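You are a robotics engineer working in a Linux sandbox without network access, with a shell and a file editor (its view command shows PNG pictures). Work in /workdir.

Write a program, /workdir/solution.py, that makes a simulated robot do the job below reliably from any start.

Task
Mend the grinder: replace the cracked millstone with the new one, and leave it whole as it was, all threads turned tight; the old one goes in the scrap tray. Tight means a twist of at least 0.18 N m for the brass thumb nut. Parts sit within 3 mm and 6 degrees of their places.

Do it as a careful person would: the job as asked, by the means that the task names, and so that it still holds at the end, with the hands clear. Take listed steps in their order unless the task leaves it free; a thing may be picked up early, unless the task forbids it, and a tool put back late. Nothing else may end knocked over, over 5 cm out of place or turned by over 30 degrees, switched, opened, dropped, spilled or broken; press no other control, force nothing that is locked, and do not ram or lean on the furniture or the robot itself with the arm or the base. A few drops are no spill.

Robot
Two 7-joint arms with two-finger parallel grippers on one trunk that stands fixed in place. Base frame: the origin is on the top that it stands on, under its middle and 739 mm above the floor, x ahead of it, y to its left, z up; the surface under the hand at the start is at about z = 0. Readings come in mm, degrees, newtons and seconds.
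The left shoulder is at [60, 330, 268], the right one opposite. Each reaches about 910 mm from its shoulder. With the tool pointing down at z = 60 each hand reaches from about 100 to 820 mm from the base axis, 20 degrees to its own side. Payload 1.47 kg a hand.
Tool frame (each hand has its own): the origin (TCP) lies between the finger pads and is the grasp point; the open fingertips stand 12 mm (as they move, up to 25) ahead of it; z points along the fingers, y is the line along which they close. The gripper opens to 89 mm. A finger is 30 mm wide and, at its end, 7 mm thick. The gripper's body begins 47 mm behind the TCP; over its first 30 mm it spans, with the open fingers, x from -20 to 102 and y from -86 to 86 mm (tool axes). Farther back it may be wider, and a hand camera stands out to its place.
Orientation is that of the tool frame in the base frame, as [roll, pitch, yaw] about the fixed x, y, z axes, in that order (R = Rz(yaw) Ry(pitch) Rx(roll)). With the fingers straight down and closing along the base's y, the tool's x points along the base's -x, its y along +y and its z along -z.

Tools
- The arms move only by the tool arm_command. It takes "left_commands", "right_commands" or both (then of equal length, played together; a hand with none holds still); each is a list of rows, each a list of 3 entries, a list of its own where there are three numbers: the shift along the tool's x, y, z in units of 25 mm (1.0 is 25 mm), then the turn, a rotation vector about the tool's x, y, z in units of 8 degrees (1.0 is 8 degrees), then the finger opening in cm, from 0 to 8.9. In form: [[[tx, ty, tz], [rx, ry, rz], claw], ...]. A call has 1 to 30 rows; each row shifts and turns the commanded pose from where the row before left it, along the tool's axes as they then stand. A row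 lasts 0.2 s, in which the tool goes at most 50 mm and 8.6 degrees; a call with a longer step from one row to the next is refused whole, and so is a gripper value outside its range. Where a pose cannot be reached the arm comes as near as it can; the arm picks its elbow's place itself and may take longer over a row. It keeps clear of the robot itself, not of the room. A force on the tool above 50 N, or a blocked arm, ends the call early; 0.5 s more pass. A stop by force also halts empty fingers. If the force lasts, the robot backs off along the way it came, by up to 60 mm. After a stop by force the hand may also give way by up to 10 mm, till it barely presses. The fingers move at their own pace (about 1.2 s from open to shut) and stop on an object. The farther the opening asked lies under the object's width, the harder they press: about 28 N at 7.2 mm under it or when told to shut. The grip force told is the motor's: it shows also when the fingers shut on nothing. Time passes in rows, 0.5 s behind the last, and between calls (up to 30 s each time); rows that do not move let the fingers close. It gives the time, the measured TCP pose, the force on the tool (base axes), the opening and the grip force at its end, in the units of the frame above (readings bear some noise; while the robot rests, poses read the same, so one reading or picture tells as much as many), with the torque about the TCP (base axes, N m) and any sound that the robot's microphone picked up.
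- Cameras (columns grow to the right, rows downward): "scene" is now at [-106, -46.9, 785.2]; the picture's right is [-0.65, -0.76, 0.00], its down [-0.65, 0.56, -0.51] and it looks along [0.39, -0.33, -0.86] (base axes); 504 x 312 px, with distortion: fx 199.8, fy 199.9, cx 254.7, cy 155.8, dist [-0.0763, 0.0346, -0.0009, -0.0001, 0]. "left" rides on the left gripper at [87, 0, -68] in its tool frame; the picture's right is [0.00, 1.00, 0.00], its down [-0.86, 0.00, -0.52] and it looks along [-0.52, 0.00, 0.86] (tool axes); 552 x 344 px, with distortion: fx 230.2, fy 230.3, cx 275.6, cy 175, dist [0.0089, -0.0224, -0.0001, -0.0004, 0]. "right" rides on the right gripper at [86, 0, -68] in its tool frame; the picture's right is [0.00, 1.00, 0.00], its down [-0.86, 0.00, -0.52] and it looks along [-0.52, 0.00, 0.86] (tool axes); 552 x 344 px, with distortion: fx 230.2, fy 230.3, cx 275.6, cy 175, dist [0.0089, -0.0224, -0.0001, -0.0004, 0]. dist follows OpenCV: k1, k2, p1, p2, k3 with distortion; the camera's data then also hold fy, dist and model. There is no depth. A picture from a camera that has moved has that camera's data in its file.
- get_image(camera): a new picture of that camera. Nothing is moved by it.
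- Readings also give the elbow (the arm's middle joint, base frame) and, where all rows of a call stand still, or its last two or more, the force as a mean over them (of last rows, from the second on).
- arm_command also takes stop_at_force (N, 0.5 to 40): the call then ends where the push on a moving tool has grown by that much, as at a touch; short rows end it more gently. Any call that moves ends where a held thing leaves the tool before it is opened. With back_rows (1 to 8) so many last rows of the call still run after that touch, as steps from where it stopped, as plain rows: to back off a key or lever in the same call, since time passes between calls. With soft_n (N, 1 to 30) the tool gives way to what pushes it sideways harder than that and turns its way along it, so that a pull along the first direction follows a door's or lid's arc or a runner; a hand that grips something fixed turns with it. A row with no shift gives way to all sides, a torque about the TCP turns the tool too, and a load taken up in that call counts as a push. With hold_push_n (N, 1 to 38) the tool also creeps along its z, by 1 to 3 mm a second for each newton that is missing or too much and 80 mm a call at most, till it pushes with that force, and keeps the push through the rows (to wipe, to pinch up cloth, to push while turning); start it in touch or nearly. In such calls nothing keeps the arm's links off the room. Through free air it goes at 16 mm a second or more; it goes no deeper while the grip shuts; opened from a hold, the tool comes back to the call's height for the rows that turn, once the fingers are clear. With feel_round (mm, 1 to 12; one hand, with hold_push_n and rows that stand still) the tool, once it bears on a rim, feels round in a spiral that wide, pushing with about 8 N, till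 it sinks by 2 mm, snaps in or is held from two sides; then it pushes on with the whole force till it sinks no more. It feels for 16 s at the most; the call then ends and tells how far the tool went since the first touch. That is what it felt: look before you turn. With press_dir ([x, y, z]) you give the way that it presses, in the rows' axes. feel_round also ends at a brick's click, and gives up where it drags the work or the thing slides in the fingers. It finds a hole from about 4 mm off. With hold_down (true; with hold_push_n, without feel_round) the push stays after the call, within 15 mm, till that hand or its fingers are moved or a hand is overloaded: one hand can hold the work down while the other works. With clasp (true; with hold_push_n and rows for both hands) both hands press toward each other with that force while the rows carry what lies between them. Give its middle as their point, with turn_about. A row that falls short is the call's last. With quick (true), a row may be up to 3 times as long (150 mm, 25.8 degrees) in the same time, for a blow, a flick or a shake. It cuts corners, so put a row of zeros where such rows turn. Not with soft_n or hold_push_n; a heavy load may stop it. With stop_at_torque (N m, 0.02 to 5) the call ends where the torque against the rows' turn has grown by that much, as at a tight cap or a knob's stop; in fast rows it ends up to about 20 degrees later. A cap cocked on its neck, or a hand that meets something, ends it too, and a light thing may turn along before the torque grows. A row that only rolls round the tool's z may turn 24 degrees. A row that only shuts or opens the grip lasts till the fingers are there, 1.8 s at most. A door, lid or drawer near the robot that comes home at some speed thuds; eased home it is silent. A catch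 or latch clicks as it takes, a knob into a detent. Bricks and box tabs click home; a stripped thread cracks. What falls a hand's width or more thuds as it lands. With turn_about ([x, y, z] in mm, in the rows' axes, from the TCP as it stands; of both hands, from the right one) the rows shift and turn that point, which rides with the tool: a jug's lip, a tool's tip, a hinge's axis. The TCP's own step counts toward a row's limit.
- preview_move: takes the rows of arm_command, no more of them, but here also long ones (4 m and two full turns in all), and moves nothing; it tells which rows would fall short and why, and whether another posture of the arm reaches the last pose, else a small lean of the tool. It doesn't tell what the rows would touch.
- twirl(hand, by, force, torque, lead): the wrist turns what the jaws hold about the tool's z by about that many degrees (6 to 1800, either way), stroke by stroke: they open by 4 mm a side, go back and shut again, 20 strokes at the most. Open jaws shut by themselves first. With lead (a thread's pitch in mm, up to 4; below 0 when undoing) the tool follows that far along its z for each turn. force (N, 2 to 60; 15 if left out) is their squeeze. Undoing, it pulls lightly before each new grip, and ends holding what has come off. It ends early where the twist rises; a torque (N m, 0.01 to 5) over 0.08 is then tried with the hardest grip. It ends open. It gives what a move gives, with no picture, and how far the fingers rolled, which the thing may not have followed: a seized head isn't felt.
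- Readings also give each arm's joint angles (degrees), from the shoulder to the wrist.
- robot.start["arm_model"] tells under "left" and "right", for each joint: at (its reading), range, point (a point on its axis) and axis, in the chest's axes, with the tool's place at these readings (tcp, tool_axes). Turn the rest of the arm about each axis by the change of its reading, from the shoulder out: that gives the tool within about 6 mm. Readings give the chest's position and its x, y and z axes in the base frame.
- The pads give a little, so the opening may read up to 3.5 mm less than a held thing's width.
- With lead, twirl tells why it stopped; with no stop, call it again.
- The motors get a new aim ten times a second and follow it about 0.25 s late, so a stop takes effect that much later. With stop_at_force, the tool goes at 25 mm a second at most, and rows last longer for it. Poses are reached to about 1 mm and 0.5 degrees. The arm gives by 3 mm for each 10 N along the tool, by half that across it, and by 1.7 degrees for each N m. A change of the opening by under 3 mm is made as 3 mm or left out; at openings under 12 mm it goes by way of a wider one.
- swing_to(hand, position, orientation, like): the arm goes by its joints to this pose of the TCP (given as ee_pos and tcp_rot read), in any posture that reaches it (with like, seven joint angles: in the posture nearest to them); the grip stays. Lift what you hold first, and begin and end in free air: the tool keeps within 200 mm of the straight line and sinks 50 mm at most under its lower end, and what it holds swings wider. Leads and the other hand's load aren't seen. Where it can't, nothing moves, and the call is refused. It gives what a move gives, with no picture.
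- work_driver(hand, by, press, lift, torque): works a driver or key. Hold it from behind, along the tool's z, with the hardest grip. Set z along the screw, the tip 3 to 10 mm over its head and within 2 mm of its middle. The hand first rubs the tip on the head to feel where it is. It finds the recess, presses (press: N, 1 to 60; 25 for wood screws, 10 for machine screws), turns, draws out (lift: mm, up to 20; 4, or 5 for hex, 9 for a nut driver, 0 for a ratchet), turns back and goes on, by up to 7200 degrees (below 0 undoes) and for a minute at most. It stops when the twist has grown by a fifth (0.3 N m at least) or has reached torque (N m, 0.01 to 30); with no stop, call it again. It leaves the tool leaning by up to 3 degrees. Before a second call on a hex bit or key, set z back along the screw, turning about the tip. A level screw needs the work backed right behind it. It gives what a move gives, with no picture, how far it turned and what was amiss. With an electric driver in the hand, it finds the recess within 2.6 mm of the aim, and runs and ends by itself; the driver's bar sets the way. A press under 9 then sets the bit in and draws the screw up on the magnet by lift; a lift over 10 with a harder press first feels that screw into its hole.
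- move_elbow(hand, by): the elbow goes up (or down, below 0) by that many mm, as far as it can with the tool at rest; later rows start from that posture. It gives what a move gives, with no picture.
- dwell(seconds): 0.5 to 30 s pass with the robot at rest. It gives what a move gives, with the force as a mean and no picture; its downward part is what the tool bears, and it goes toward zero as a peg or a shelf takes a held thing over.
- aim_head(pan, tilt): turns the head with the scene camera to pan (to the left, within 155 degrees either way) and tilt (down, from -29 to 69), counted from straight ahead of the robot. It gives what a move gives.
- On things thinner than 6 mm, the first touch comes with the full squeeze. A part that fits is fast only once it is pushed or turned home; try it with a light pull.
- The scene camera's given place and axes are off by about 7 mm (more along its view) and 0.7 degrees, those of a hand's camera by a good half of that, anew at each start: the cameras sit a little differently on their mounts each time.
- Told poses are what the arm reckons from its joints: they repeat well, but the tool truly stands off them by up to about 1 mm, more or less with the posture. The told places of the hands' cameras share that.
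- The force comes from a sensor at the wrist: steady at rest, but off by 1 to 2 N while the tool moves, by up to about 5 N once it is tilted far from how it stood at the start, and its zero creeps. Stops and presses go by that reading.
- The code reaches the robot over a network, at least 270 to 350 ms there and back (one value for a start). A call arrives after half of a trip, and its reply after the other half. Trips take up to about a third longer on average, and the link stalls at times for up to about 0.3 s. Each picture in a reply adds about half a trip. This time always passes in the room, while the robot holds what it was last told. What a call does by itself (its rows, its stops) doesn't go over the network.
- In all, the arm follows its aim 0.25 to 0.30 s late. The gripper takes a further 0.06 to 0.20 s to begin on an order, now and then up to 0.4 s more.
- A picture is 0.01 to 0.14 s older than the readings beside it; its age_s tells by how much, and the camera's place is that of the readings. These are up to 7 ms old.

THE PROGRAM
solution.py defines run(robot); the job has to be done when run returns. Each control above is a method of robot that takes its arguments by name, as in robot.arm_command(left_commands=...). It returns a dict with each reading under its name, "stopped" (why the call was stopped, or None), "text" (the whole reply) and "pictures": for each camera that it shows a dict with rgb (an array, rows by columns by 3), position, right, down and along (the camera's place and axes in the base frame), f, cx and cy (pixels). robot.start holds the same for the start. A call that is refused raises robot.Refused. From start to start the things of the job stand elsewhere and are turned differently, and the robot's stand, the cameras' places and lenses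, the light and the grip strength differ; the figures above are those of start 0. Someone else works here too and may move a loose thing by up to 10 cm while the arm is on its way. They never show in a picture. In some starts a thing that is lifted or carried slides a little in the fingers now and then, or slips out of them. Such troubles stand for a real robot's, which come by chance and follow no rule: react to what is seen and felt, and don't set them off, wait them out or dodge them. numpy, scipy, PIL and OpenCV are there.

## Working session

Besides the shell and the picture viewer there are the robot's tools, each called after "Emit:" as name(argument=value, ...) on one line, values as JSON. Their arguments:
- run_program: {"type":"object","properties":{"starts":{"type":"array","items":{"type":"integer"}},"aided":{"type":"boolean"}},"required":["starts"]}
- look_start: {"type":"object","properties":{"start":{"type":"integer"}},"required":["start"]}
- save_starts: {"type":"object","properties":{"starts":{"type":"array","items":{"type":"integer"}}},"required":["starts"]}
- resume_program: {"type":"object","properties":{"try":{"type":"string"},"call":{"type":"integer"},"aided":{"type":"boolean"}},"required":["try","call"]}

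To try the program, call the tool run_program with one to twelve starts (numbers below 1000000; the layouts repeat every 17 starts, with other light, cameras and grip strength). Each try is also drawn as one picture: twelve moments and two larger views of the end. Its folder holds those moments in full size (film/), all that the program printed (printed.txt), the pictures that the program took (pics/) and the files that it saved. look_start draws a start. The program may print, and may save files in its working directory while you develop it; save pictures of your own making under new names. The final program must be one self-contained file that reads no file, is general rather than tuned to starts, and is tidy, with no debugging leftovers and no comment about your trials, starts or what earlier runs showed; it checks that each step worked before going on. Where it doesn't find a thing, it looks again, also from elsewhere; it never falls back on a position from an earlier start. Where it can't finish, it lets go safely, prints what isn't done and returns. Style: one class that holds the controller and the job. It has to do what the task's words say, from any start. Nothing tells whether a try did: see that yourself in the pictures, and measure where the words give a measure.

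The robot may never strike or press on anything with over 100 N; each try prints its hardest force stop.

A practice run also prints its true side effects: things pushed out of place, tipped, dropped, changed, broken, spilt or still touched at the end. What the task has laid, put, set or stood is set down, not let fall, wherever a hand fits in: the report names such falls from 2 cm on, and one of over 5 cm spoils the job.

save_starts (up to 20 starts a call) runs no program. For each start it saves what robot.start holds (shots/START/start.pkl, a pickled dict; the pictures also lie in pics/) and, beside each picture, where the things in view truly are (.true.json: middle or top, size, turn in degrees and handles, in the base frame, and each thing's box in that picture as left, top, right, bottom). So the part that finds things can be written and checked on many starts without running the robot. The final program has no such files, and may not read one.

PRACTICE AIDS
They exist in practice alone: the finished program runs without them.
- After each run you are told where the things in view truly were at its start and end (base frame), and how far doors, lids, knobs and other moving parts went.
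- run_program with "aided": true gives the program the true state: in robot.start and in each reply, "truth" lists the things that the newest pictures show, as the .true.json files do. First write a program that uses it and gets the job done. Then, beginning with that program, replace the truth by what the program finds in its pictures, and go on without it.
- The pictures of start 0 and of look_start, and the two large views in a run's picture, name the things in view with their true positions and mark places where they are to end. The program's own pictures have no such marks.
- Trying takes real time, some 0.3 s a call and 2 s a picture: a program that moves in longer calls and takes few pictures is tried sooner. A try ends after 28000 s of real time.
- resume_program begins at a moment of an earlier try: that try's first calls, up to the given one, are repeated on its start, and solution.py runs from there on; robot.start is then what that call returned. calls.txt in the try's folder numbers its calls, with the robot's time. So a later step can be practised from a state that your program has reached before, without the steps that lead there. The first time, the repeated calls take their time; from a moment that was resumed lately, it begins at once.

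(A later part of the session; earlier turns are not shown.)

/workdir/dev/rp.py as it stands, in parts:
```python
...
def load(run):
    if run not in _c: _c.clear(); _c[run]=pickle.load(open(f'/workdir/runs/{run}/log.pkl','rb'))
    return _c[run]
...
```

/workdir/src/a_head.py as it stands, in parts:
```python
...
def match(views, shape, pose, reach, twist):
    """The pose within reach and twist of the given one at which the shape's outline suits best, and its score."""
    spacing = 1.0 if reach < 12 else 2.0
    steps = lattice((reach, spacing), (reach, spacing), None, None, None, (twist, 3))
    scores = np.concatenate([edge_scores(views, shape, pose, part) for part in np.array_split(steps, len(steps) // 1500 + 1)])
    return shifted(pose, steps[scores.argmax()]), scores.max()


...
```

```bash
cd /workdir; cat > dev/lg.sh <<'EOF'
#!/bin/bash
# lg.sh run from to : log lines between two call numbers
awk -v a=$2 -v b=${3:-99999} '{ if (match($0,/#[0-9]+ /)) n=substr($0,RSTART+1,RLENGTH-2)+0; if (n>=a && n<=b && $0 !~ /pic (left|right|scene)$/ && $0 !~ /^ *(File|~|\^|try:|self\.|Traceback|raise)/) print }' /workdir/runs/$1/log.txt | sed -E 's/ +/ /g; s/\[ /[/g; s/stopped in row/row/; s/\((left|right) hand\)//; s/the force on the tool changed.*/force/; s/stop_at_force/saf/; s/true yaw/ty/' | cut -c1-${W:-200}
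EOF
chmod +x dev/lg.sh; dev/lg.sh 017_start0 97
```

```text
 #97 220s cmd r n=10 saf=4 [200.6 -193.9 248.9] [134.4 -0. 0.1] F [-0.4 -0.3 -1.1] Tz -0.01 op 27.5 
 > withdraw
 #98 222s cmd r n=8 saf=12 [200.3 -194.4 288.2] [134.5 -0. 0.1] F [-0.2 0. -1. ] Tz -0.01 op 27.5 
 = locate_base base at [201.5 -194.7 0.4] yaw -44.8 tilt 0.0 ERR [-0.1 0.8 0.4] ty -45.0 tilt 0 {'match': 0.79, 'fit': 0.79} 0.2s
> park
 > set_down
 #100 227s cmd r n=17 [340.3 -80.9 111. ] [41.5 0. -0.3] F [0. -0.7 -0.7] Tz 0.0 op 27.5 
 = locate_load nut at [340.2 -80.7 84.3] yaw 41.5 tilt 0.3 ERR [-0.5 0.7 -0.7] ty -104.0 tilt 1 {'fit': 0.54} off [0. -0.1 26.7] 0.0s
 #102 230s cmd r n=3 [339.4 -79.9 67.1] [42.1 -0. 0.2] F [-0.1 -0.6 -0.6] Tz 0.0 op 27.5 
 #103 234s cmd r n=24 saf=2.0 [340.6 -80. 26.4] [41.6 0.1 0.2] F [-0.1 -0.8 0.7] Tz 0.0 op 27.5 STOP row 17 : the force on the tool change
 #104 235s cmd r n=1 [340.6 -80. 26.3] [41.6 -0. 0.2] F [0.2 -0.6 0.1] Tz 0.0 op 41.7 
 #105 237s cmd r n=6 [340.4 -80. 111.5] [41.6 0.3 -0.2] F [-0.2 -0.4 -0.1] Tz -0.01 op 41.7 
 = locate nut at [340.6 -79.5 -0.2] yaw 41.6 tilt 0.0 ERR [0.1 0.6 -0.2] ty -104.0 tilt 0 {'match': 0.99, 'fit': 0.79} 0.0s
> take_off crank
 #107 242s cmd r n=15 [221.6 -215.6 274.6] [135.5 -0. 0.1] F [-0.5 -0.6 0.1] Tz 0.01 op 33.7 
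 = locate_base base at [201.7 -194.9 0.4] yaw -44.7 tilt 0.0 ERR [-0.4 0.8 0.4] ty -45.0 tilt 0 {'match': 0.79, 'fit': 0.78} 0.2s
 = locate_mounted crank at [201.6 -194.8 199.2] yaw -45.3 tilt 6.9 ERR [0.4 0.2 -1.3] ty -45.0 tilt 6 {'fit': 0.65} 0.1s
 #109 244s cmd r n=2 [222.7 -214.8 245.9] [134.4 -7. -0.1] F [0.1 -0.6 0.7] Tz -0.01 op 33.7 
 #110 246s cmd r n=5 saf=4 [223.1 -216.2 221.1] [134.8 -6.9 -0.1] F [-0.2 -0.6 0.1] Tz -0.01 op 33.7 
 #111 248s cmd r n=1 [223. -216.1 221.2] [134.9 -6.9 0. ] F [-0.2 -0.5 0.2] Tz 0.01 op 12.1 
 #112 249s cmd r n=3 [221.5 -214.8 224.4] [134.7 -0.2 -0.1] F [-0.8 0.6 -0.6] Tz -0.01 op 12.1 
 > withdraw
 #113 252s cmd r n=10 saf=12 [221.1 -215.5 274.2] [134.7 -0.2 -0.1] F [-0.1 -0.4 -0.7] Tz -0.01 op 12.1 
 = locate_base base at [201.5 -194.5 0.5] yaw -44.6 tilt 0.0 ERR [0. 0.7 0.5] ty -45.0 tilt 0 {'match': 0.81, 'fit': 0.77} 0.2s
 #115 254s cmd r n=1 saf=12 [221.9 -214.6 274.7] [134.7 -0.2 -0.1] F [0.1 -0.9 -0.9] Tz 0.0 op 12.1 
 = locate_base base at [201.9 -194.9 0.5] yaw -44.8 tilt 0.0 ERR [-0.5 0.7 0.5] ty -45.0 tilt 0 {'match': 0.8, 'fit': 0.72} 0.2s
> park
 > set_down
 #117 260s cmd r n=18 [210.2 44.5 111. ] [68.3 -0.5 0.1] F [-0.1 -0.7 -0.5] Tz 0.0 op 12.1 
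 = locate_load crank at [221.2 71.1 87.6] yaw -111.8 tilt 0.9 ERR [2.2 -0.1 1.2] ty -112.0 tilt 1 {'fit': 0.71} off [28.5 0.3 23.7] 0.0s
 #119 262s cmd r n=3 [209.3 43. 63.4] [68.3 -1.1 0.1] F [0.2 0.1 -0.6] Tz -0.01 op 12.1 
 #120 265s cmd r n=24 saf=2.0 [208.9 43.1 25.4] [68.3 -1.7 0.1] F [-0.2 -0.7 -0.3] Tz 0.0 op 12.1 STOP row 11 : the force on the tool change
 #121 266s cmd r n=1 [208.9 43.1 25.4] [68.3 -1.6 0.1] F [-0.2 -0.8 0.1] Tz 0.0 op 26.0 
 #122 269s cmd r n=6 [208.9 42.7 108.5] [68.3 -1.7 0.1] F [-0.1 -0.5 -0.2] Tz 0.0 op 26.0 
 = locate crank at [219.8 70.1 -0.3] yaw -111.9 tilt 0.0 ERR [1.7 0.3 -0.3] ty -112.0 tilt 0 {'match': 0.82, 'fit': 0.78} 0.1s
> take_off hopper
 #124 273s cmd r n=13 [200.8 -194. 292.8] [43.5 38.2 0.2] F [1.7 -2.2 -0.9] Tz -0.25 op 80.1 
 = locate_base base at [201.6 -194.5 0.5] yaw -44.8 tilt 0.0 ERR [-0.6 -0.1 0.5] ty -45.0 tilt 0 {'match': 0.8, 'fit': 0.52} 0.1s
 #126 277s cmd r n=11 saf=4 [202.2 -194.5 239.5] [44.1 38.3 -0.3] F [1.5 -2.3 -0.9] Tz -0.24 op 80.1 
 = locate_base base at [201.8 -194.7 0.3] yaw -44.5 tilt 0.0 ERR [-0.6 -0.4 0.3] ty -45.0 tilt 0 {'match': 0.66, 'fit': 0.64} 0.1s
 = locate_mounted hopper at [201.1 -194.7 135.1] yaw -44.5 tilt 0.0 ERR [-1.1 0.1 0.1] ty -45.0 tilt 0 {'fit': 0.73} 0.1s
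 #128 279s cmd r n=2 [201.2 -194.3 219.7] [43.6 37.8 0.2] F [1.4 -2. -1.4] Tz -0.21 op 80.1 
 #129 281s cmd r n=6 saf=4 [201.4 -194.6 194.1] [44. 37.8 0.2] F [1.2 -2.4 -0.9] Tz -0.22 op 80.1 
 #130 283s cmd r n=1 [201.5 -194.6 194.2] [44.1 37.8 0.1] F [1.3 -2.3 -0.7] Tz -0.23 op 58.0 
 > withdraw
 #131 286s cmd r n=11 saf=12 [201.5 -194.4 244.1] [44.1 37.8 0.2] F [1.1 -2.2 -1.8] Tz -0.21 op 58.0 
 = locate_base base at [201.6 -194.2 0.3] yaw -44.1 tilt 0.0 ERR [-0.4 0.1 0.3] ty -45.0 tilt 0 {'match': 0.64, 'fit': 0.75} 0.1s
 #133 290s cmd r n=10 saf=12 [201. -194.8 292.3] [44. 37.9 -0.4] F [1.5 -2.2 -2. ] Tz -0.23 op 58.0 
> park
 > set_down
 #134 294s cmd r n=17 [371.5 40.6 144.3] [49.8 37.5 0. ] F [1.6 -2.1 -1.6] Tz -0.22 op 58.0 
 = locate_load hopper at [371.8 41.2 85.6] yaw 49.8 tilt 2.0 ERR [-0.2 0.8 0.5] ty -39.0 tilt 0 {'fit': 0.6} off [36.2 -0.2 46.2] 0.1s
 #136 297s cmd r n=3 [370.8 40.3 98.7] [50.3 39.7 0. ] F [1.7 -2.1 -2. ] Tz -0.24 op 58.0 
 #137 301s cmd r n=24 saf=2.0 [370.4 40.4 59.6] [49.9 39.4 -0. ] F [1.5 -2.3 -0.8] Tz -0.24 op 58.0 STOP row 15 : the force on the tool change
 #138 302s cmd r n=1 [370.4 40.4 59.6] [49.9 39.4 -0. ] F [1.6 -2.3 -1.1] Tz -0.24 op 72.1 
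 #139 304s cmd r n=6 [370.5 40.8 143.9] [49.8 39.3 -0.1] F [1.2 -2.7 -1.5] Tz -0.24 op 72.1 
 = locate hopper at [369.9 39.7 0.1] yaw 49.9 tilt 0.0 ERR [-0.3 -0.1 0.1] ty -38.0 tilt 0 {'match': 0.83, 'fit': 0.79} 0.0s
> take_off cover
 #141 308s cmd r n=11 [202.4 -194.3 283.3] [44.1 38.3 -0. ] F [1.1 -2.5 -1.1] Tz -0.22 op 88.7 
 = locate_base base at [201.7 -194.2 0.3] yaw -44.1 tilt 0.0 ERR [-0.4 0.1 0.3] ty -45.0 tilt 0 {'match': 0.66, 'fit': 0.66} 0.1s
 #143 314s cmd r n=21 saf=4 [202.6 -193.2 180.8] [43.7 37.9 0.5] F [1.3 -2.1 -1.3] Tz -0.22 op 88.7 
 = locate_base base at [201.8 -194.4 0.2] yaw -44.3 tilt 0.0 ERR [-0.4 -0.2 0.2] ty -45.0 tilt 0 {'match': 0.68, 'fit': 0.74} 0.1s
 = locate_mounted cover at [201.4 -194.3 85. ] yaw -44.3 tilt 0.0 ERR [-0.7 0.2 -0. ] ty -45.0 tilt 0 {'fit': 0.6} 0.1s
 #145 316s cmd r n=2 [201.4 -194.7 159.5] [44.2 38. -0.2] F [1.6 -2.2 -1.2] Tz -0.24 op 88.7 
 #146 318s cmd r n=5 saf=4 [202.1 -194.5 134.9] [43.7 38. -0.2] F [1.5 -2.2 -1.1] Tz -0.23 op 88.7 
 #147 320s cmd r n=1 [202. -194.5 135.1] [43.7 37.9 -0.2] F [1.4 -2.8 -1.1] Tz -0.23 op 70.7 
 > withdraw
 #148 323s cmd r n=11 saf=12 [201.5 -194.4 185.4] [43.6 37.9 0.3] F [1.5 -2.2 -4.1] Tz -0.23 op 70.7 
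 = locate_base base at [201.7 -194. 0.1] yaw -43.5 tilt 0.0 ERR [-0.2 0.2 0.1] ty -45.0 tilt 0 {'match': 0.74, 'fit': 0.71} 0.1s
 #150 329s cmd r n=20 saf=12 [202.7 -193. 283.7] [43.6 38. -0.2] F [1.1 -2.3 -3.9] Tz -0.22 op 70.7 
> park
 > set_down
 #151 334s cmd r n=21 [99.1 130. 134. ] [25.3 37.8 0.1] F [1.3 -2.2 -2.9] Tz -0.23 op 70.7 
 = locate_load cover at [98.7 128.4 83.8] yaw 25.3 tilt 0.4 ERR [-0.5 -0.2 -0.2] ty -63.0 tilt 0 {'fit': 0.79} off [30. 1.2 40.3] 0.1s
 #153 337s cmd r n=3 [100.8 130.4 90.2] [24.7 37.9 0.2] F [1.6 -2.2 -3. ] Tz -0.24 op 70.7 
 #154 341s cmd r n=24 saf=2.0 [100.2 131.7 50.3] [25.3 37.9 0.2] F [1.6 -2.1 -2.6] Tz -0.22 op 70.7 STOP row 16 : the force on the tool change
 #155 342s cmd r n=1 [100.2 131.9 50.5] [25.3 37.9 0.2] F [1.5 -2.3 -0.1] Tz -0.24 op 84.3 
 #156 345s cmd r n=6 [100.2 131. 135.2] [25.3 38. -0.2] F [1.2 -2. -0.6] Tz -0.2 op 84.3 
 = locate cover at [100.5 131.7 0.6] yaw 25.3 tilt 0.0 ERR [0.3 -0.4 0.6] ty -63.0 tilt 0 {'match': 0.67, 'fit': 0.61} 0.0s
> take_off runner stone
 #158 349s cmd r n=13 [200.9 -194.1 263.4] [43.6 37.9 0.2] F [1.5 -2.3 -0.9] Tz -0.23 op 79.6 
 = locate_base base at [201.7 -193.9 0.1] yaw -43.6 tilt 0.0 ERR [-0.2 0.3 0.1] ty -45.0 tilt 0 {'match': 0.63, 'fit': 0.62} 0.1s
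 #160 354s cmd r n=18 saf=4 [202. -193.3 177.9] [43.9 38.1 -0.2] F [1.3 -2.1 -1. ] Tz -0.21 op 79.6 
 = locate_base base at [201.8 -194.6 0.1] yaw -43.9 tilt 0.0 ERR [-0.6 -0.3 0.1] ty -45.0 tilt 0 {'match': 0.71, 'fit': 0.73} 0.1s
 = locate_mounted runner stone at [201.3 -194.6 102.7] yaw -43.9 tilt 0.0 ERR [-0.9 0.1 -0.3] ty -45.0 tilt 0 {'fit': 0.78} 0.0s
 #162 356s cmd r n=1 [201.2 -194.4 158.6] [43.9 38. 0.3] F [1.3 -2.1 -0.9] Tz -0.2 op 79.6 
 #163 358s cmd r n=6 saf=4 [201.4 -194.3 133.3] [44. 38. -0.2] F [1.2 -2.4 -0.8] Tz -0.23 op 79.6 
 #164 360s cmd r n=1 [201.4 -194.2 133.4] [43.9 37.9 -0.2] F [1.2 -2.4 -0.6] Tz -0.24 op 58.0 
 > withdraw
 #165 364s cmd r n=11 saf=12 [201.8 -194.4 183.1] [43.9 37.9 -0.2] F [1.4 -2.1 -2.6] Tz -0.22 op 58.0 
 = locate_base base at [201.5 -194.5 -0. ] yaw -44.0 tilt 0.0 ERR [-0.7 -0. -0. ] ty -45.0 tilt 0 {'match': 0.71, 'fit': 0.75} 0.1s
 #167 368s cmd r n=16 saf=12 [201. -195.3 263.3] [43.8 37.9 0.3] F [1.3 -2.1 -2.7] Tz -0.21 op 58.0 
> park
 > set_down
 #168 374s cmd r n=20 [309.4 160.7 115.2] [92.9 37.8 -0.2] F [1.3 -2. -4.2] Tz -0.1 op 58.0 
 = locate_load runner stone at [309.3 159.9 85.5] yaw 92.9 tilt 0.5 ERR [-1.2 -0.2 0.5] ty 4.0 tilt 0 {'fit': 0.74} off [17.6 -0. 23.9] 0.1s
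 #170 376s cmd r n=3 [310.5 161.3 69.3] [92.9 38.3 0.2] F [1.2 -2.1 -4.7] Tz -0.1 op 58.0 
 #171 381s cmd r n=24 saf=2.0 [309.4 160.9 30.4] [93. 38.2 0.1] F [1.3 -1.9 -2.5] Tz -0.09 op 58.0 STOP row 17 : the force on the tool change
 #172 382s cmd r n=1 [309.4 160.9 30.4] [92.9 38.2 0.2] F [1.3 -1.8 -2.8] Tz -0.1 op 72.4 
 #173 384s cmd r n=6 [309.9 161.5 114.5] [93.5 38.5 -0.2] F [1.1 -2.1 -3.2] Tz -0.08 op 72.4 
 = locate runner stone at [309.5 160.6 -0.7] yaw 93.0 tilt 0.0 ERR [-0.4 0.6 -0.7] ty 4.0 tilt 0 {'match': 0.79, 'fit': 0.78} 0.0s
> take_off cracked millstone
 #175 389s cmd r n=14 [199.3 -195.3 268. ] [43.7 38. 0.1] F [1.9 -2.1 -1.1] Tz -0.24 op 80.4 
 = locate_base base at [201.7 -194.7 -0. ] yaw -44.0 tilt 0.0 ERR [-0.7 -0.3 -0. ] ty -45.0 tilt 0 {'match': 0.7, 'fit': 0.61} 0.1s
 #177 394s cmd r n=21 saf=4 [202.4 -193.7 165.3] [43.8 38.2 0.1] F [1.6 -2.1 -1.1] Tz -0.23 op 80.4 
 = locate_base base at [201.8 -194.4 -0.2] yaw -43.9 tilt 0.0 ERR [-0.4 -0.1 -0.2] ty -45.0 tilt 0 {'match': 0.71, 'fit': 0.74} 0.1s
 = locate_mounted cracked millstone at [200.8 -194.7 86.1] yaw -43.9 tilt 0.0 ERR [-1.3 0.3 1.1] ty -45.0 tilt 0 {'fit': 0.59} 0.0s
 #179 396s cmd r n=2 [200.9 -193.8 145.6] [43.8 37.7 -0.2] F [1.4 -2.2 -0.9] Tz -0.23 op 80.4 
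 #180 398s cmd r n=6 saf=4 [201.4 -194.4 120.6] [43.8 38.2 -0.2] F [1.3 -2.1 -1. ] Tz -0.22 op 80.4 
 #181 401s cmd r n=1 [201.4 -194.4 120.7] [44.1 38.2 -0.2] F [1.7 -2.4 -1.2] Tz -0.23 op 58.0 
 > withdraw
 #182 404s cmd r n=10 saf=12 [201.2 -194.4 170. ] [44.1 38.1 -0.2] F [1.4 -2.5 -2.3] Tz -0.25 op 58.0 
 = locate_base base at [201.7 -194.4 -0.4] yaw -43.8 tilt 0.0 ERR [-0.5 -0.1 -0.4] ty -45.0 tilt 0 {'match': 0.82, 'fit': 0.71} 0.1s
 #184 409s cmd r n=20 saf=12 [201.2 -194.3 268.5] [44.1 38.1 0.4] F [1.2 -2.3 -2.5] Tz -0.22 op 58.0 
> scrap cracked millstone
 > set_down ['tray']
 #185 414s cmd r n=17 [359. -317.9 329.3] [0.1 38.1 -0. ] F [0.8 -1.8 -0.2] Tz -0.17 op 58.0 
 #186 418s cmd r n=17 [392.8 -461.4 123.5] [-25.1 38.4 -0. ] F [0.3 -0.9 1. ] Tz -0.07 op 58.0 
 = locate_load cracked millstone at [391.8 -461. 87.8] yaw -25.1 tilt 0.2 ERR [-1.6 0.4 -0.2] ty -114.0 tilt 0 {'fit': 0.7} off [21.3 0.1 28.7] 0.1s
 = locate tray at [392.5 -467.4 -0.8] yaw 135.0 tilt 0.0 ERR [-0.7 0.4 -0.8] ty 135.0 tilt 0 {'match': 0.83, 'fit': 0.86} 0.0s
 #188 421s cmd r n=3 [394.2 -467.6 79.1] [-25.1 38.5 0. ] F [0.7 -1.3 1.4] Tz -0.08 op 58.0 
 #189 425s cmd r n=24 saf=2.0 [393. -467.6 39.6] [-25.1 38.4 -0. ] F [0.8 -1.3 2.6] Tz -0.06 op 58.0 STOP row 17 : the force on the tool change
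 #190 426s cmd r n=1 [393. -467.6 39.6] [-25. 38.4 -0. ] F [0.9 -1.1 2.5] Tz -0.06 op 72.4 
 #191 428s cmd r n=6 [393.5 -467.9 124.4] [-25. 38.4 -0. ] F [0.7 -1. 2.2] Tz -0.06 op 72.4 
 !! locate LookupError("the cracked millstone isn't where it was") {'match': 0.82, 'fit': 0.64}
 !! set_down LookupError("the cracked millstone isn't where it was") 
 !! scrap LookupError("the cracked millstone isn't where it was") 
LookupError: the cracked millstone isn't where it was
```

```bash
cd /workdir; dev/lg.sh 017_start1 104; echo ------; dev/lg.sh 017_start12 104; echo -----; dev/lg.sh 017_start8 124
```

```text
 #104 238s cmd r n=1 [369.3 157.9 26.9] [57.4 0.6 -0. ] F [0. 0.3 0.1] Tz -0.02 op 41.3 
 #105 240s cmd r n=6 [368.9 158.3 112.4] [57.4 0.6 -0. ] F [0.2 0.3 0.1] Tz -0.01 op 41.3 
 = locate nut at [369.6 159. -0.1] yaw 57.4 tilt 0.0 ERR [-0.2 0.4 -0.1] ty -145.0 tilt 0 {'match': 0.99, 'fit': 0.89} 0.0s
> take_off crank
 #107 244s cmd r n=11 [203.8 89.7 273.9] [90.3 0.1 0.3] F [0.1 0.3 -0.3] Tz -0.02 op 34.3 
 #108 245s swing_to r [204.2 91.3 274.5] [89.7 -0.2 -0.1] F [0.2 0.5 0.1] Tz -0.02 op 34.3 
 = locate_base base at [204. 119.2 -0.1] yaw -90.0 tilt 0.0 ERR [-0.8 1. -0.1] ty -90.0 tilt 0 {'match': 0.8, 'fit': 0.75} 0.2s
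 = locate_mounted crank at [204.1 119. 199.7] yaw -90.5 tilt 0.2 ERR [2. 0.2 3.6] ty -90.0 tilt 6 {'fit': 0.75} 0.1s
 #110 248s cmd r n=2 [203.7 90.6 249. ] [89.7 0. 0.2] F [-0.4 0. -0.6] Tz -0.01 op 34.3 
 #111 249s cmd r n=5 saf=4 [203.7 91.4 224. ] [89.7 -0. -0.2] F [-0.1 0.4 -0.2] Tz -0.01 op 34.3 
 #112 251s cmd r n=1 [204.1 91.3 224.2] [89.7 -0.1 -0.1] F [1.6 -0.3 0. ] Tz -0.02 op 11.9 
 #113 252s cmd r n=1 [203.8 91.4 224.2] [89.1 -0. -0. ] F [2.6 -0.3 -0.3] Tz -0.02 op 11.9 
 > withdraw
 #114 255s cmd r n=11 saf=12 [203.1 91.6 274.5] [89.2 -0.1 -0.1] F [0.1 0.2 -0.8] Tz 0.0 op 11.9 
 = locate_base base at [204.5 119.3 0. ] yaw -90.1 tilt 0.0 ERR [-0.7 0.5 0. ] ty -90.0 tilt 0 {'match': 0.81, 'fit': 0.79} 0.2s
 #116 257s cmd r n=1 saf=12 [203.8 90.5 273.9] [89.2 -0.1 -0.1] F [0.3 0.3 -0.9] Tz -0.01 op 11.9 
 = locate_base base at [204.4 119.3 0.1] yaw -90.2 tilt 0.0 ERR [-0.7 0.6 0.1] ty -90.0 tilt 0 {'match': 0.81, 'fit': 0.72} 0.2s
> park
 > set_down
 #118 265s cmd r n=25 [466.1 -260.3 371.9] [16.5 -0.2 0.1] F [0.1 0.5 -0.9] Tz -0.01 op 11.9 
 #119 270s cmd r n=24 [405.6 -516.6 109.8] [-28.4 -0.2 0. ] F [0.2 0.2 -0.9] Tz 0.0 op 11.9 
 = locate_load crank at [430.6 -530.5 84.8] yaw 151.6 tilt 1.0 ERR [2. -0.3 2.2] ty 152.0 tilt 5 {'fit': 0.56} off [28.5 0.4 25.1] 0.0s
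 #121 272s cmd r n=3 [405.2 -516.6 65. ] [-28.3 0.8 0.3] F [0.2 0.6 -1. ] Tz 0.0 op 11.9 
 #122 276s cmd r n=24 saf=2.0 [406.3 -515.8 29.5] [-28.3 1. -0.2] F [-0.1 0.2 0.7] Tz 0.0 op 0.0 STOP row 11 : the force on the tool change
 !! set_down LookupError('the crank slipped out of the fingers') 
 !! park LookupError('the crank slipped out of the fingers') 
 touched = self.sink(hand, stance - lifted(6), [stance[2] + 1, stance[2] - 3])
 return self.follow(hand, np.array([np.r_[stance[:2], z, stance[3:]] for z in heights[1:]]), saf=force)
 stop = self.rows(hand, rows, **options)
 return self.call("arm_command", **{f"{hand}_commands": commands}, **options)
LookupError: the crank slipped out of the fingers

------
 #104 241s cmd l n=1 [310. -50. 27.] [-86.5 0.2 -0.1] F [-0.3 -0.1 0. ] Tz 0.0 op 41.1 
 #105 244s cmd l n=6 [310.3 -49.7 111.3] [-86.5 0.2 -0.1] F [-0.1 -0.4 0. ] Tz 0.0 op 41.1 
 = locate nut at [308.7 -49.5 -0. ] yaw -86.5 tilt 0.0 ERR [-0.5 -1.2 -0. ] ty -153.0 tilt 0 {'match': 0.97, 'fit': 0.81} 0.0s
> take_off crank
 #107 248s cmd l n=17 [238.2 29.2 289.9] [-10.8 0.1 0.2] F [-0.2 -0.3 0.2] Tz 0.0 op 34.3 
 #108 253s cmd l n=17 [153.1 141.6 275.5] [90.4 -0.1 -0.2] F [0. -0.1 -0.1] Tz 0.0 op 34.3 
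 = locate_base base at [153.1 168.8 0.6] yaw -89.5 tilt 0.0 ERR [-1.1 0.9 0.6] ty -90.0 tilt 0 {'match': 0.75, 'fit': 0.69} 0.2s
 = locate_mounted crank at [153.3 169. 199.2] yaw -90.2 tilt 6.2 ERR [0. 0.8 -0.8] ty -90.0 tilt 6 {'fit': 0.55} 0.1s
 #110 255s cmd l n=2 [153.3 139. 246.3] [89.7 -6. -0.1] F [0.1 0.2 0. ] Tz 0.0 op 34.3 
 #111 257s cmd l n=5 saf=4 [153.1 138.8 221.4] [90.2 -6.4 0.4] F [-0.1 -0.4 0.5] Tz 0.0 op 34.3 
 #112 258s cmd l n=1 [153.5 138.8 221.5] [90. -6.4 0.5] F [2. -0.5 0.2] Tz -0.05 op 12.1 
 #113 260s cmd l n=3 [153.9 141.2 224.3] [89.7 -0. -0.2] F [3.4 0. 0.3] Tz -0.09 op 12.1 
 > withdraw
 #114 263s cmd l n=11 saf=12 [153.3 141.5 273.5] [89.7 0.1 -0.2] F [-0.3 -0.1 -0.7] Tz 0.0 op 12.1 
 = locate_base base at [152.9 168.8 0.7] yaw -89.7 tilt 0.0 ERR [-1.2 1.1 0.7] ty -90.0 tilt 0 {'match': 0.8, 'fit': 0.68} 0.2s
 #116 265s cmd l n=1 saf=12 [154.2 140.9 275.2] [89.7 0.1 -0.2] F [-0.3 -0.1 -1. ] Tz 0.01 op 12.1 
 = locate_base base at [153.1 168.8 0.8] yaw -89.9 tilt 0.0 ERR [-1.2 0.9 0.8] ty -90.0 tilt 0 {'match': 0.8, 'fit': 0.69} 0.2s
> park
 > set_down
 #118 270s cmd l n=19 [372.5 284.8 110.8] [-8.2 -0.5 0.1] F [-0.4 -0.2 -0.6] Tz 0.0 op 12.1 
 = locate_load crank at [400.8 280.1 89.2] yaw 171.9 tilt 3.6 ERR [2.6 -0.7 4.5] ty 172.0 tilt 1 {'fit': 0.94} off [28.5 0.6 21.8] 0.0s
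 #120 272s cmd l n=3 [370.3 285.2 60.5] [-8.6 -3.9 -0.1] F [0.1 -0.1 -0.5] Tz 0.01 op 12.1 
 #121 275s cmd l n=24 saf=2.0 [370.3 284.8 27.1] [-8.1 -4.3 -0.3] F [-0.3 -0.4 -0.7] Tz 0.01 op 12.1 STOP row 9 : force
 !! set_down LookupError("the crank didn't meet the table where it should") 
 !! park LookupError("the crank didn't meet the table where it should") 
LookupError: the crank didn't meet the table where it should

-----
 = locate_load crank at [367.3 -105.9 82.4] yaw 125.3 tilt 0.7 ERR [-0.6 1.2 -4.2] ty 125.0 tilt 1 {'fit': 0.44} off [23.2 0.1 27.7] 0.1s
 #125 282s cmd l n=3 [356.1 -90.1 67.4] [-54.9 -0.3 0.1] F [-0.8 0.3 -0.6] Tz 0.0 op 11.9 
 #126 287s cmd l n=24 saf=2.0 [356.4 -91.4 25.5] [-54.9 -0.9 0.1] F [-0.8 0.2 0.3] Tz 0.02 op 11.9 STOP row 20 : force
 #127 288s cmd l n=1 [356.4 -91.4 25.5] [-54.9 -0.9 0.1] F [-0.7 0.1 0.1] Tz 0.01 op 25.9 
 #128 290s cmd l n=6 [356.4 -90.4 113. ] [-54.8 -0.9 0.2] F [-0.7 -0.1 0. ] Tz 0.0 op 25.9 
 = locate crank at [371.2 -115.1 -0.3] yaw 125.6 tilt 0.0 ERR [2.2 0. -0.3] ty 126.0 tilt 0 {'match': 0.86, 'fit': 0.81} 0.1s
> take_off hopper
 #130 294s cmd l n=12 [263.5 128.5 292.8] [-44.3 37.8 -0.1] F [-0.1 0.7 0.7] Tz 0.03 op 79.4 
 = locate_base base at [264.9 129.1 0.8] yaw 45.2 tilt 0.0 ERR [0.6 -0.7 0.8] ty 45.0 tilt 0 {'match': 0.78, 'fit': 0.55} 0.1s
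 #132 298s cmd l n=11 saf=4 [265.4 129. 239.6] [-44.3 38.1 -0.2] F [0. -0.1 0.6] Tz 0.0 op 79.4 
 = locate_base base at [265.1 128.7 0.6] yaw 45.2 tilt 0.0 ERR [1. -0.9 0.6] ty 45.0 tilt 0 {'match': 0.78, 'fit': 0.62} 0.1s
 = locate_mounted hopper at [264.4 129.3 135.9] yaw 45.2 tilt 0.0 ERR [0.1 -0.9 0.9] ty 45.0 tilt 0 {'fit': 0.76} 0.1s
 #134 300s cmd l n=2 [264.8 129.3 219.2] [-44.3 38.2 0.2] F [0.1 0. 0.6] Tz 0.01 op 79.4 
 #135 302s cmd l n=5 saf=4 [264.1 128.8 194.4] [-44.8 38.1 -0.2] F [0.1 0. 0.9] Tz 0.01 op 79.4 
 #136 304s cmd l n=1 [264.4 128.9 194.8] [-44.8 38. -0.3] F [0.1 -0.1 1. ] Tz -0.01 op 58.1 
 > withdraw
 #137 307s cmd l n=11 saf=12 [264.7 129. 245.1] [-44.8 38.2 0.2] F [0.2 0. -0.5] Tz 0.01 op 58.1 
 = locate_base base at [265. 128.9 0.7] yaw 45.2 tilt 0.0 ERR [0.8 -0.7 0.7] ty 45.0 tilt 0 {'match': 0.75, 'fit': 0.71} 0.1s
 #139 311s cmd l n=10 saf=12 [264.3 129.4 291.9] [-44.7 37.8 0. ] F [0.1 0.2 -0.8] Tz 0.01 op 58.1 
> park
 > set_down
 #140 316s cmd l n=19 [250.9 -171.3 144.3] [-38.9 37.8 0.1] F [0.3 0. -0.2] Tz 0.02 op 58.1 
 = locate_load hopper at [251.6 -172. 83.2] yaw -38.9 tilt 10.9 ERR [-2.7 1.1 -1.3] ty 51.0 tilt 1 {'fit': 0.48} off [38.2 0. 47.7] 0.1s
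 #142 318s cmd l n=3 [256.2 -173.5 110. ] [-39.1 46.6 -0. ] F [0. 0.4 -0.1] Tz 0.03 op 58.1 
 #143 319s cmd l n=26 saf=2.0 [256.1 -173.5 109.7] [-39.1 46.7 -0. ] F [0.2 0.2 0.2] Tz 0.02 op 58.1 
 !! set_down LookupError("the hopper didn't meet the table where it should") 
 !! park LookupError("the hopper didn't meet the table where it should") 
LookupError: the hopper didn't meet the table where it should
```

```bash
cd /workdir; python dev/rp.py 2.5 017_start1:109m,120 017_start12:119 017_start8:123,141 017_start0:135; cd dev; python - <<'EOF'
from rp import *
L=load('017_start8')['log']
for n in (142,143): print(L[n][2]['text'],'\n')
EOF
```

```text
time_s: 318.0
left_ee_pos: [256.2, -173.5, 110.0]
left_tcp_rot: [-180.0, 46.6, -39.1]
left_ft_force: [0.0, 0.4, -0.1]
left_ft_torque: [-0.1, -0.1, 0.03]
left_opening: 58.1
left_grasp_force: 27.6
left_joint angles: [59.2, 74.5, 5.5, 22.9, 14.4, 125.4, 27.4]
left_elbow: [207.9, 73.1, 296.1]
left hand out of reach, approached as far as the arm can: row 3 (row 3: the arm is stretched; short by 9.0 mm and 2.0 degrees)
right_ee_pos: [240.5, -90.3, 600.5]
right_tcp_rot: [-179.8, -31.0, 52.9]
right_ft_force: [0.2, -0.2, 0.3]
right_ft_torque: [0.04, 0.06, 0.08]
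right_opening: 88.9
right_grasp_force: 0.1
right_joint angles: [23.3, -40.7, 10.2, 97.1, 17.0, 93.1, -14.7]
right_elbow: [-83.0, -381.9, 523.9]
left joints allow a turn about the tool's z of: [210.0, -150.0]
chest position: [0.1, -0.1, 268.1]
chest axes: [[1.0, 0.0, 0.0], [0.0, 1.0, 0.0], [0.0, 0.0, 1.0]]
head pan, tilt: [25.7, 57.8] 

time_s: 319.1
left_ee_pos: [256.1, -173.5, 109.7]
left_tcp_rot: [-180.0, 46.7, -39.1]
left_ft_force: [0.2, 0.2, 0.2]
left_ft_torque: [-0.09, -0.09, 0.02]
left_opening: 58.1
left_grasp_force: 26.8
left_joint angles: [59.2, 74.5, 5.5, 23.0, 14.3, 125.4, 27.4]
left_elbow: [207.9, 73.1, 296.1]
left hand out of reach, approached as far as the arm can: row 1 (row 1: the arm is stretched; short by 6.0 mm and 2.0 degrees)
right_ee_pos: [240.5, -90.3, 600.5]
right_tcp_rot: [-179.8, -31.0, 52.9]
right_ft_force: [0.1, -0.3, 0.4]
right_ft_torque: [0.04, 0.05, 0.08]
right_opening: 88.9
right_grasp_force: 0.0
right_joint angles: [23.3, -40.7, 10.2, 97.1, 17.0, 93.1, -14.7]
right_elbow: [-83.0, -381.9, 523.9]
left joints allow a turn about the tool's z of: [210.0, -150.0]
chest position: [0.1, -0.1, 268.1]
chest axes: [[1.0, 0.0, 0.0], [0.0, 1.0, 0.0], [0.0, 0.0, 1.0]]
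head pan, tilt: [25.7, 57.8] 
```

View /workdir/view/b.png

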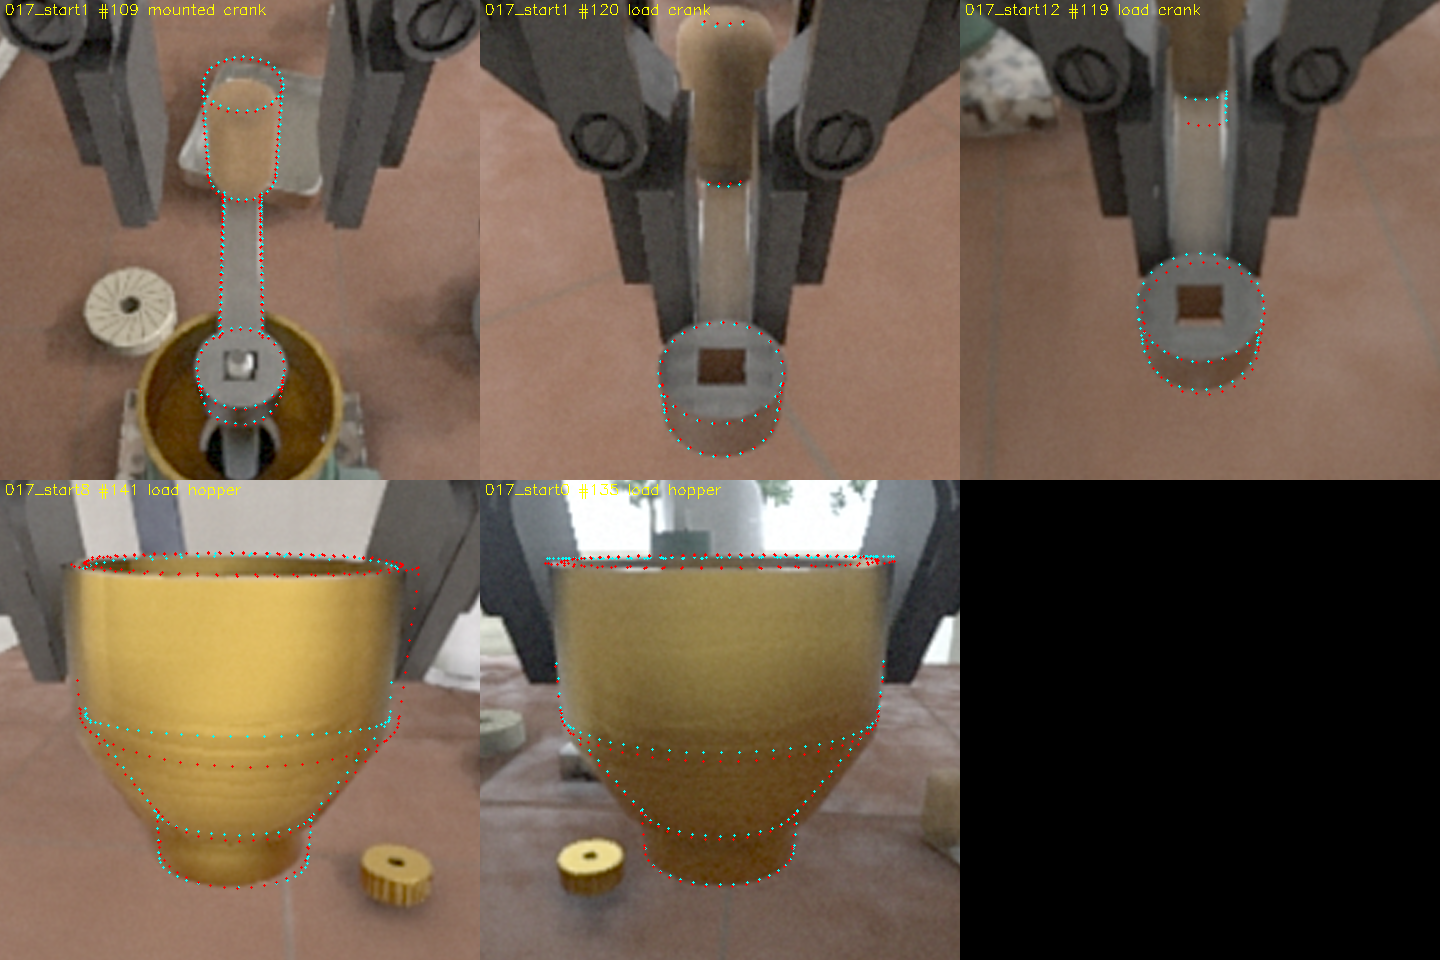

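```bash
cd /workdir; python dev/rp.py 2.5 017_start0:127m,140,144m,152,157,161m
```

```text
(no output)
```

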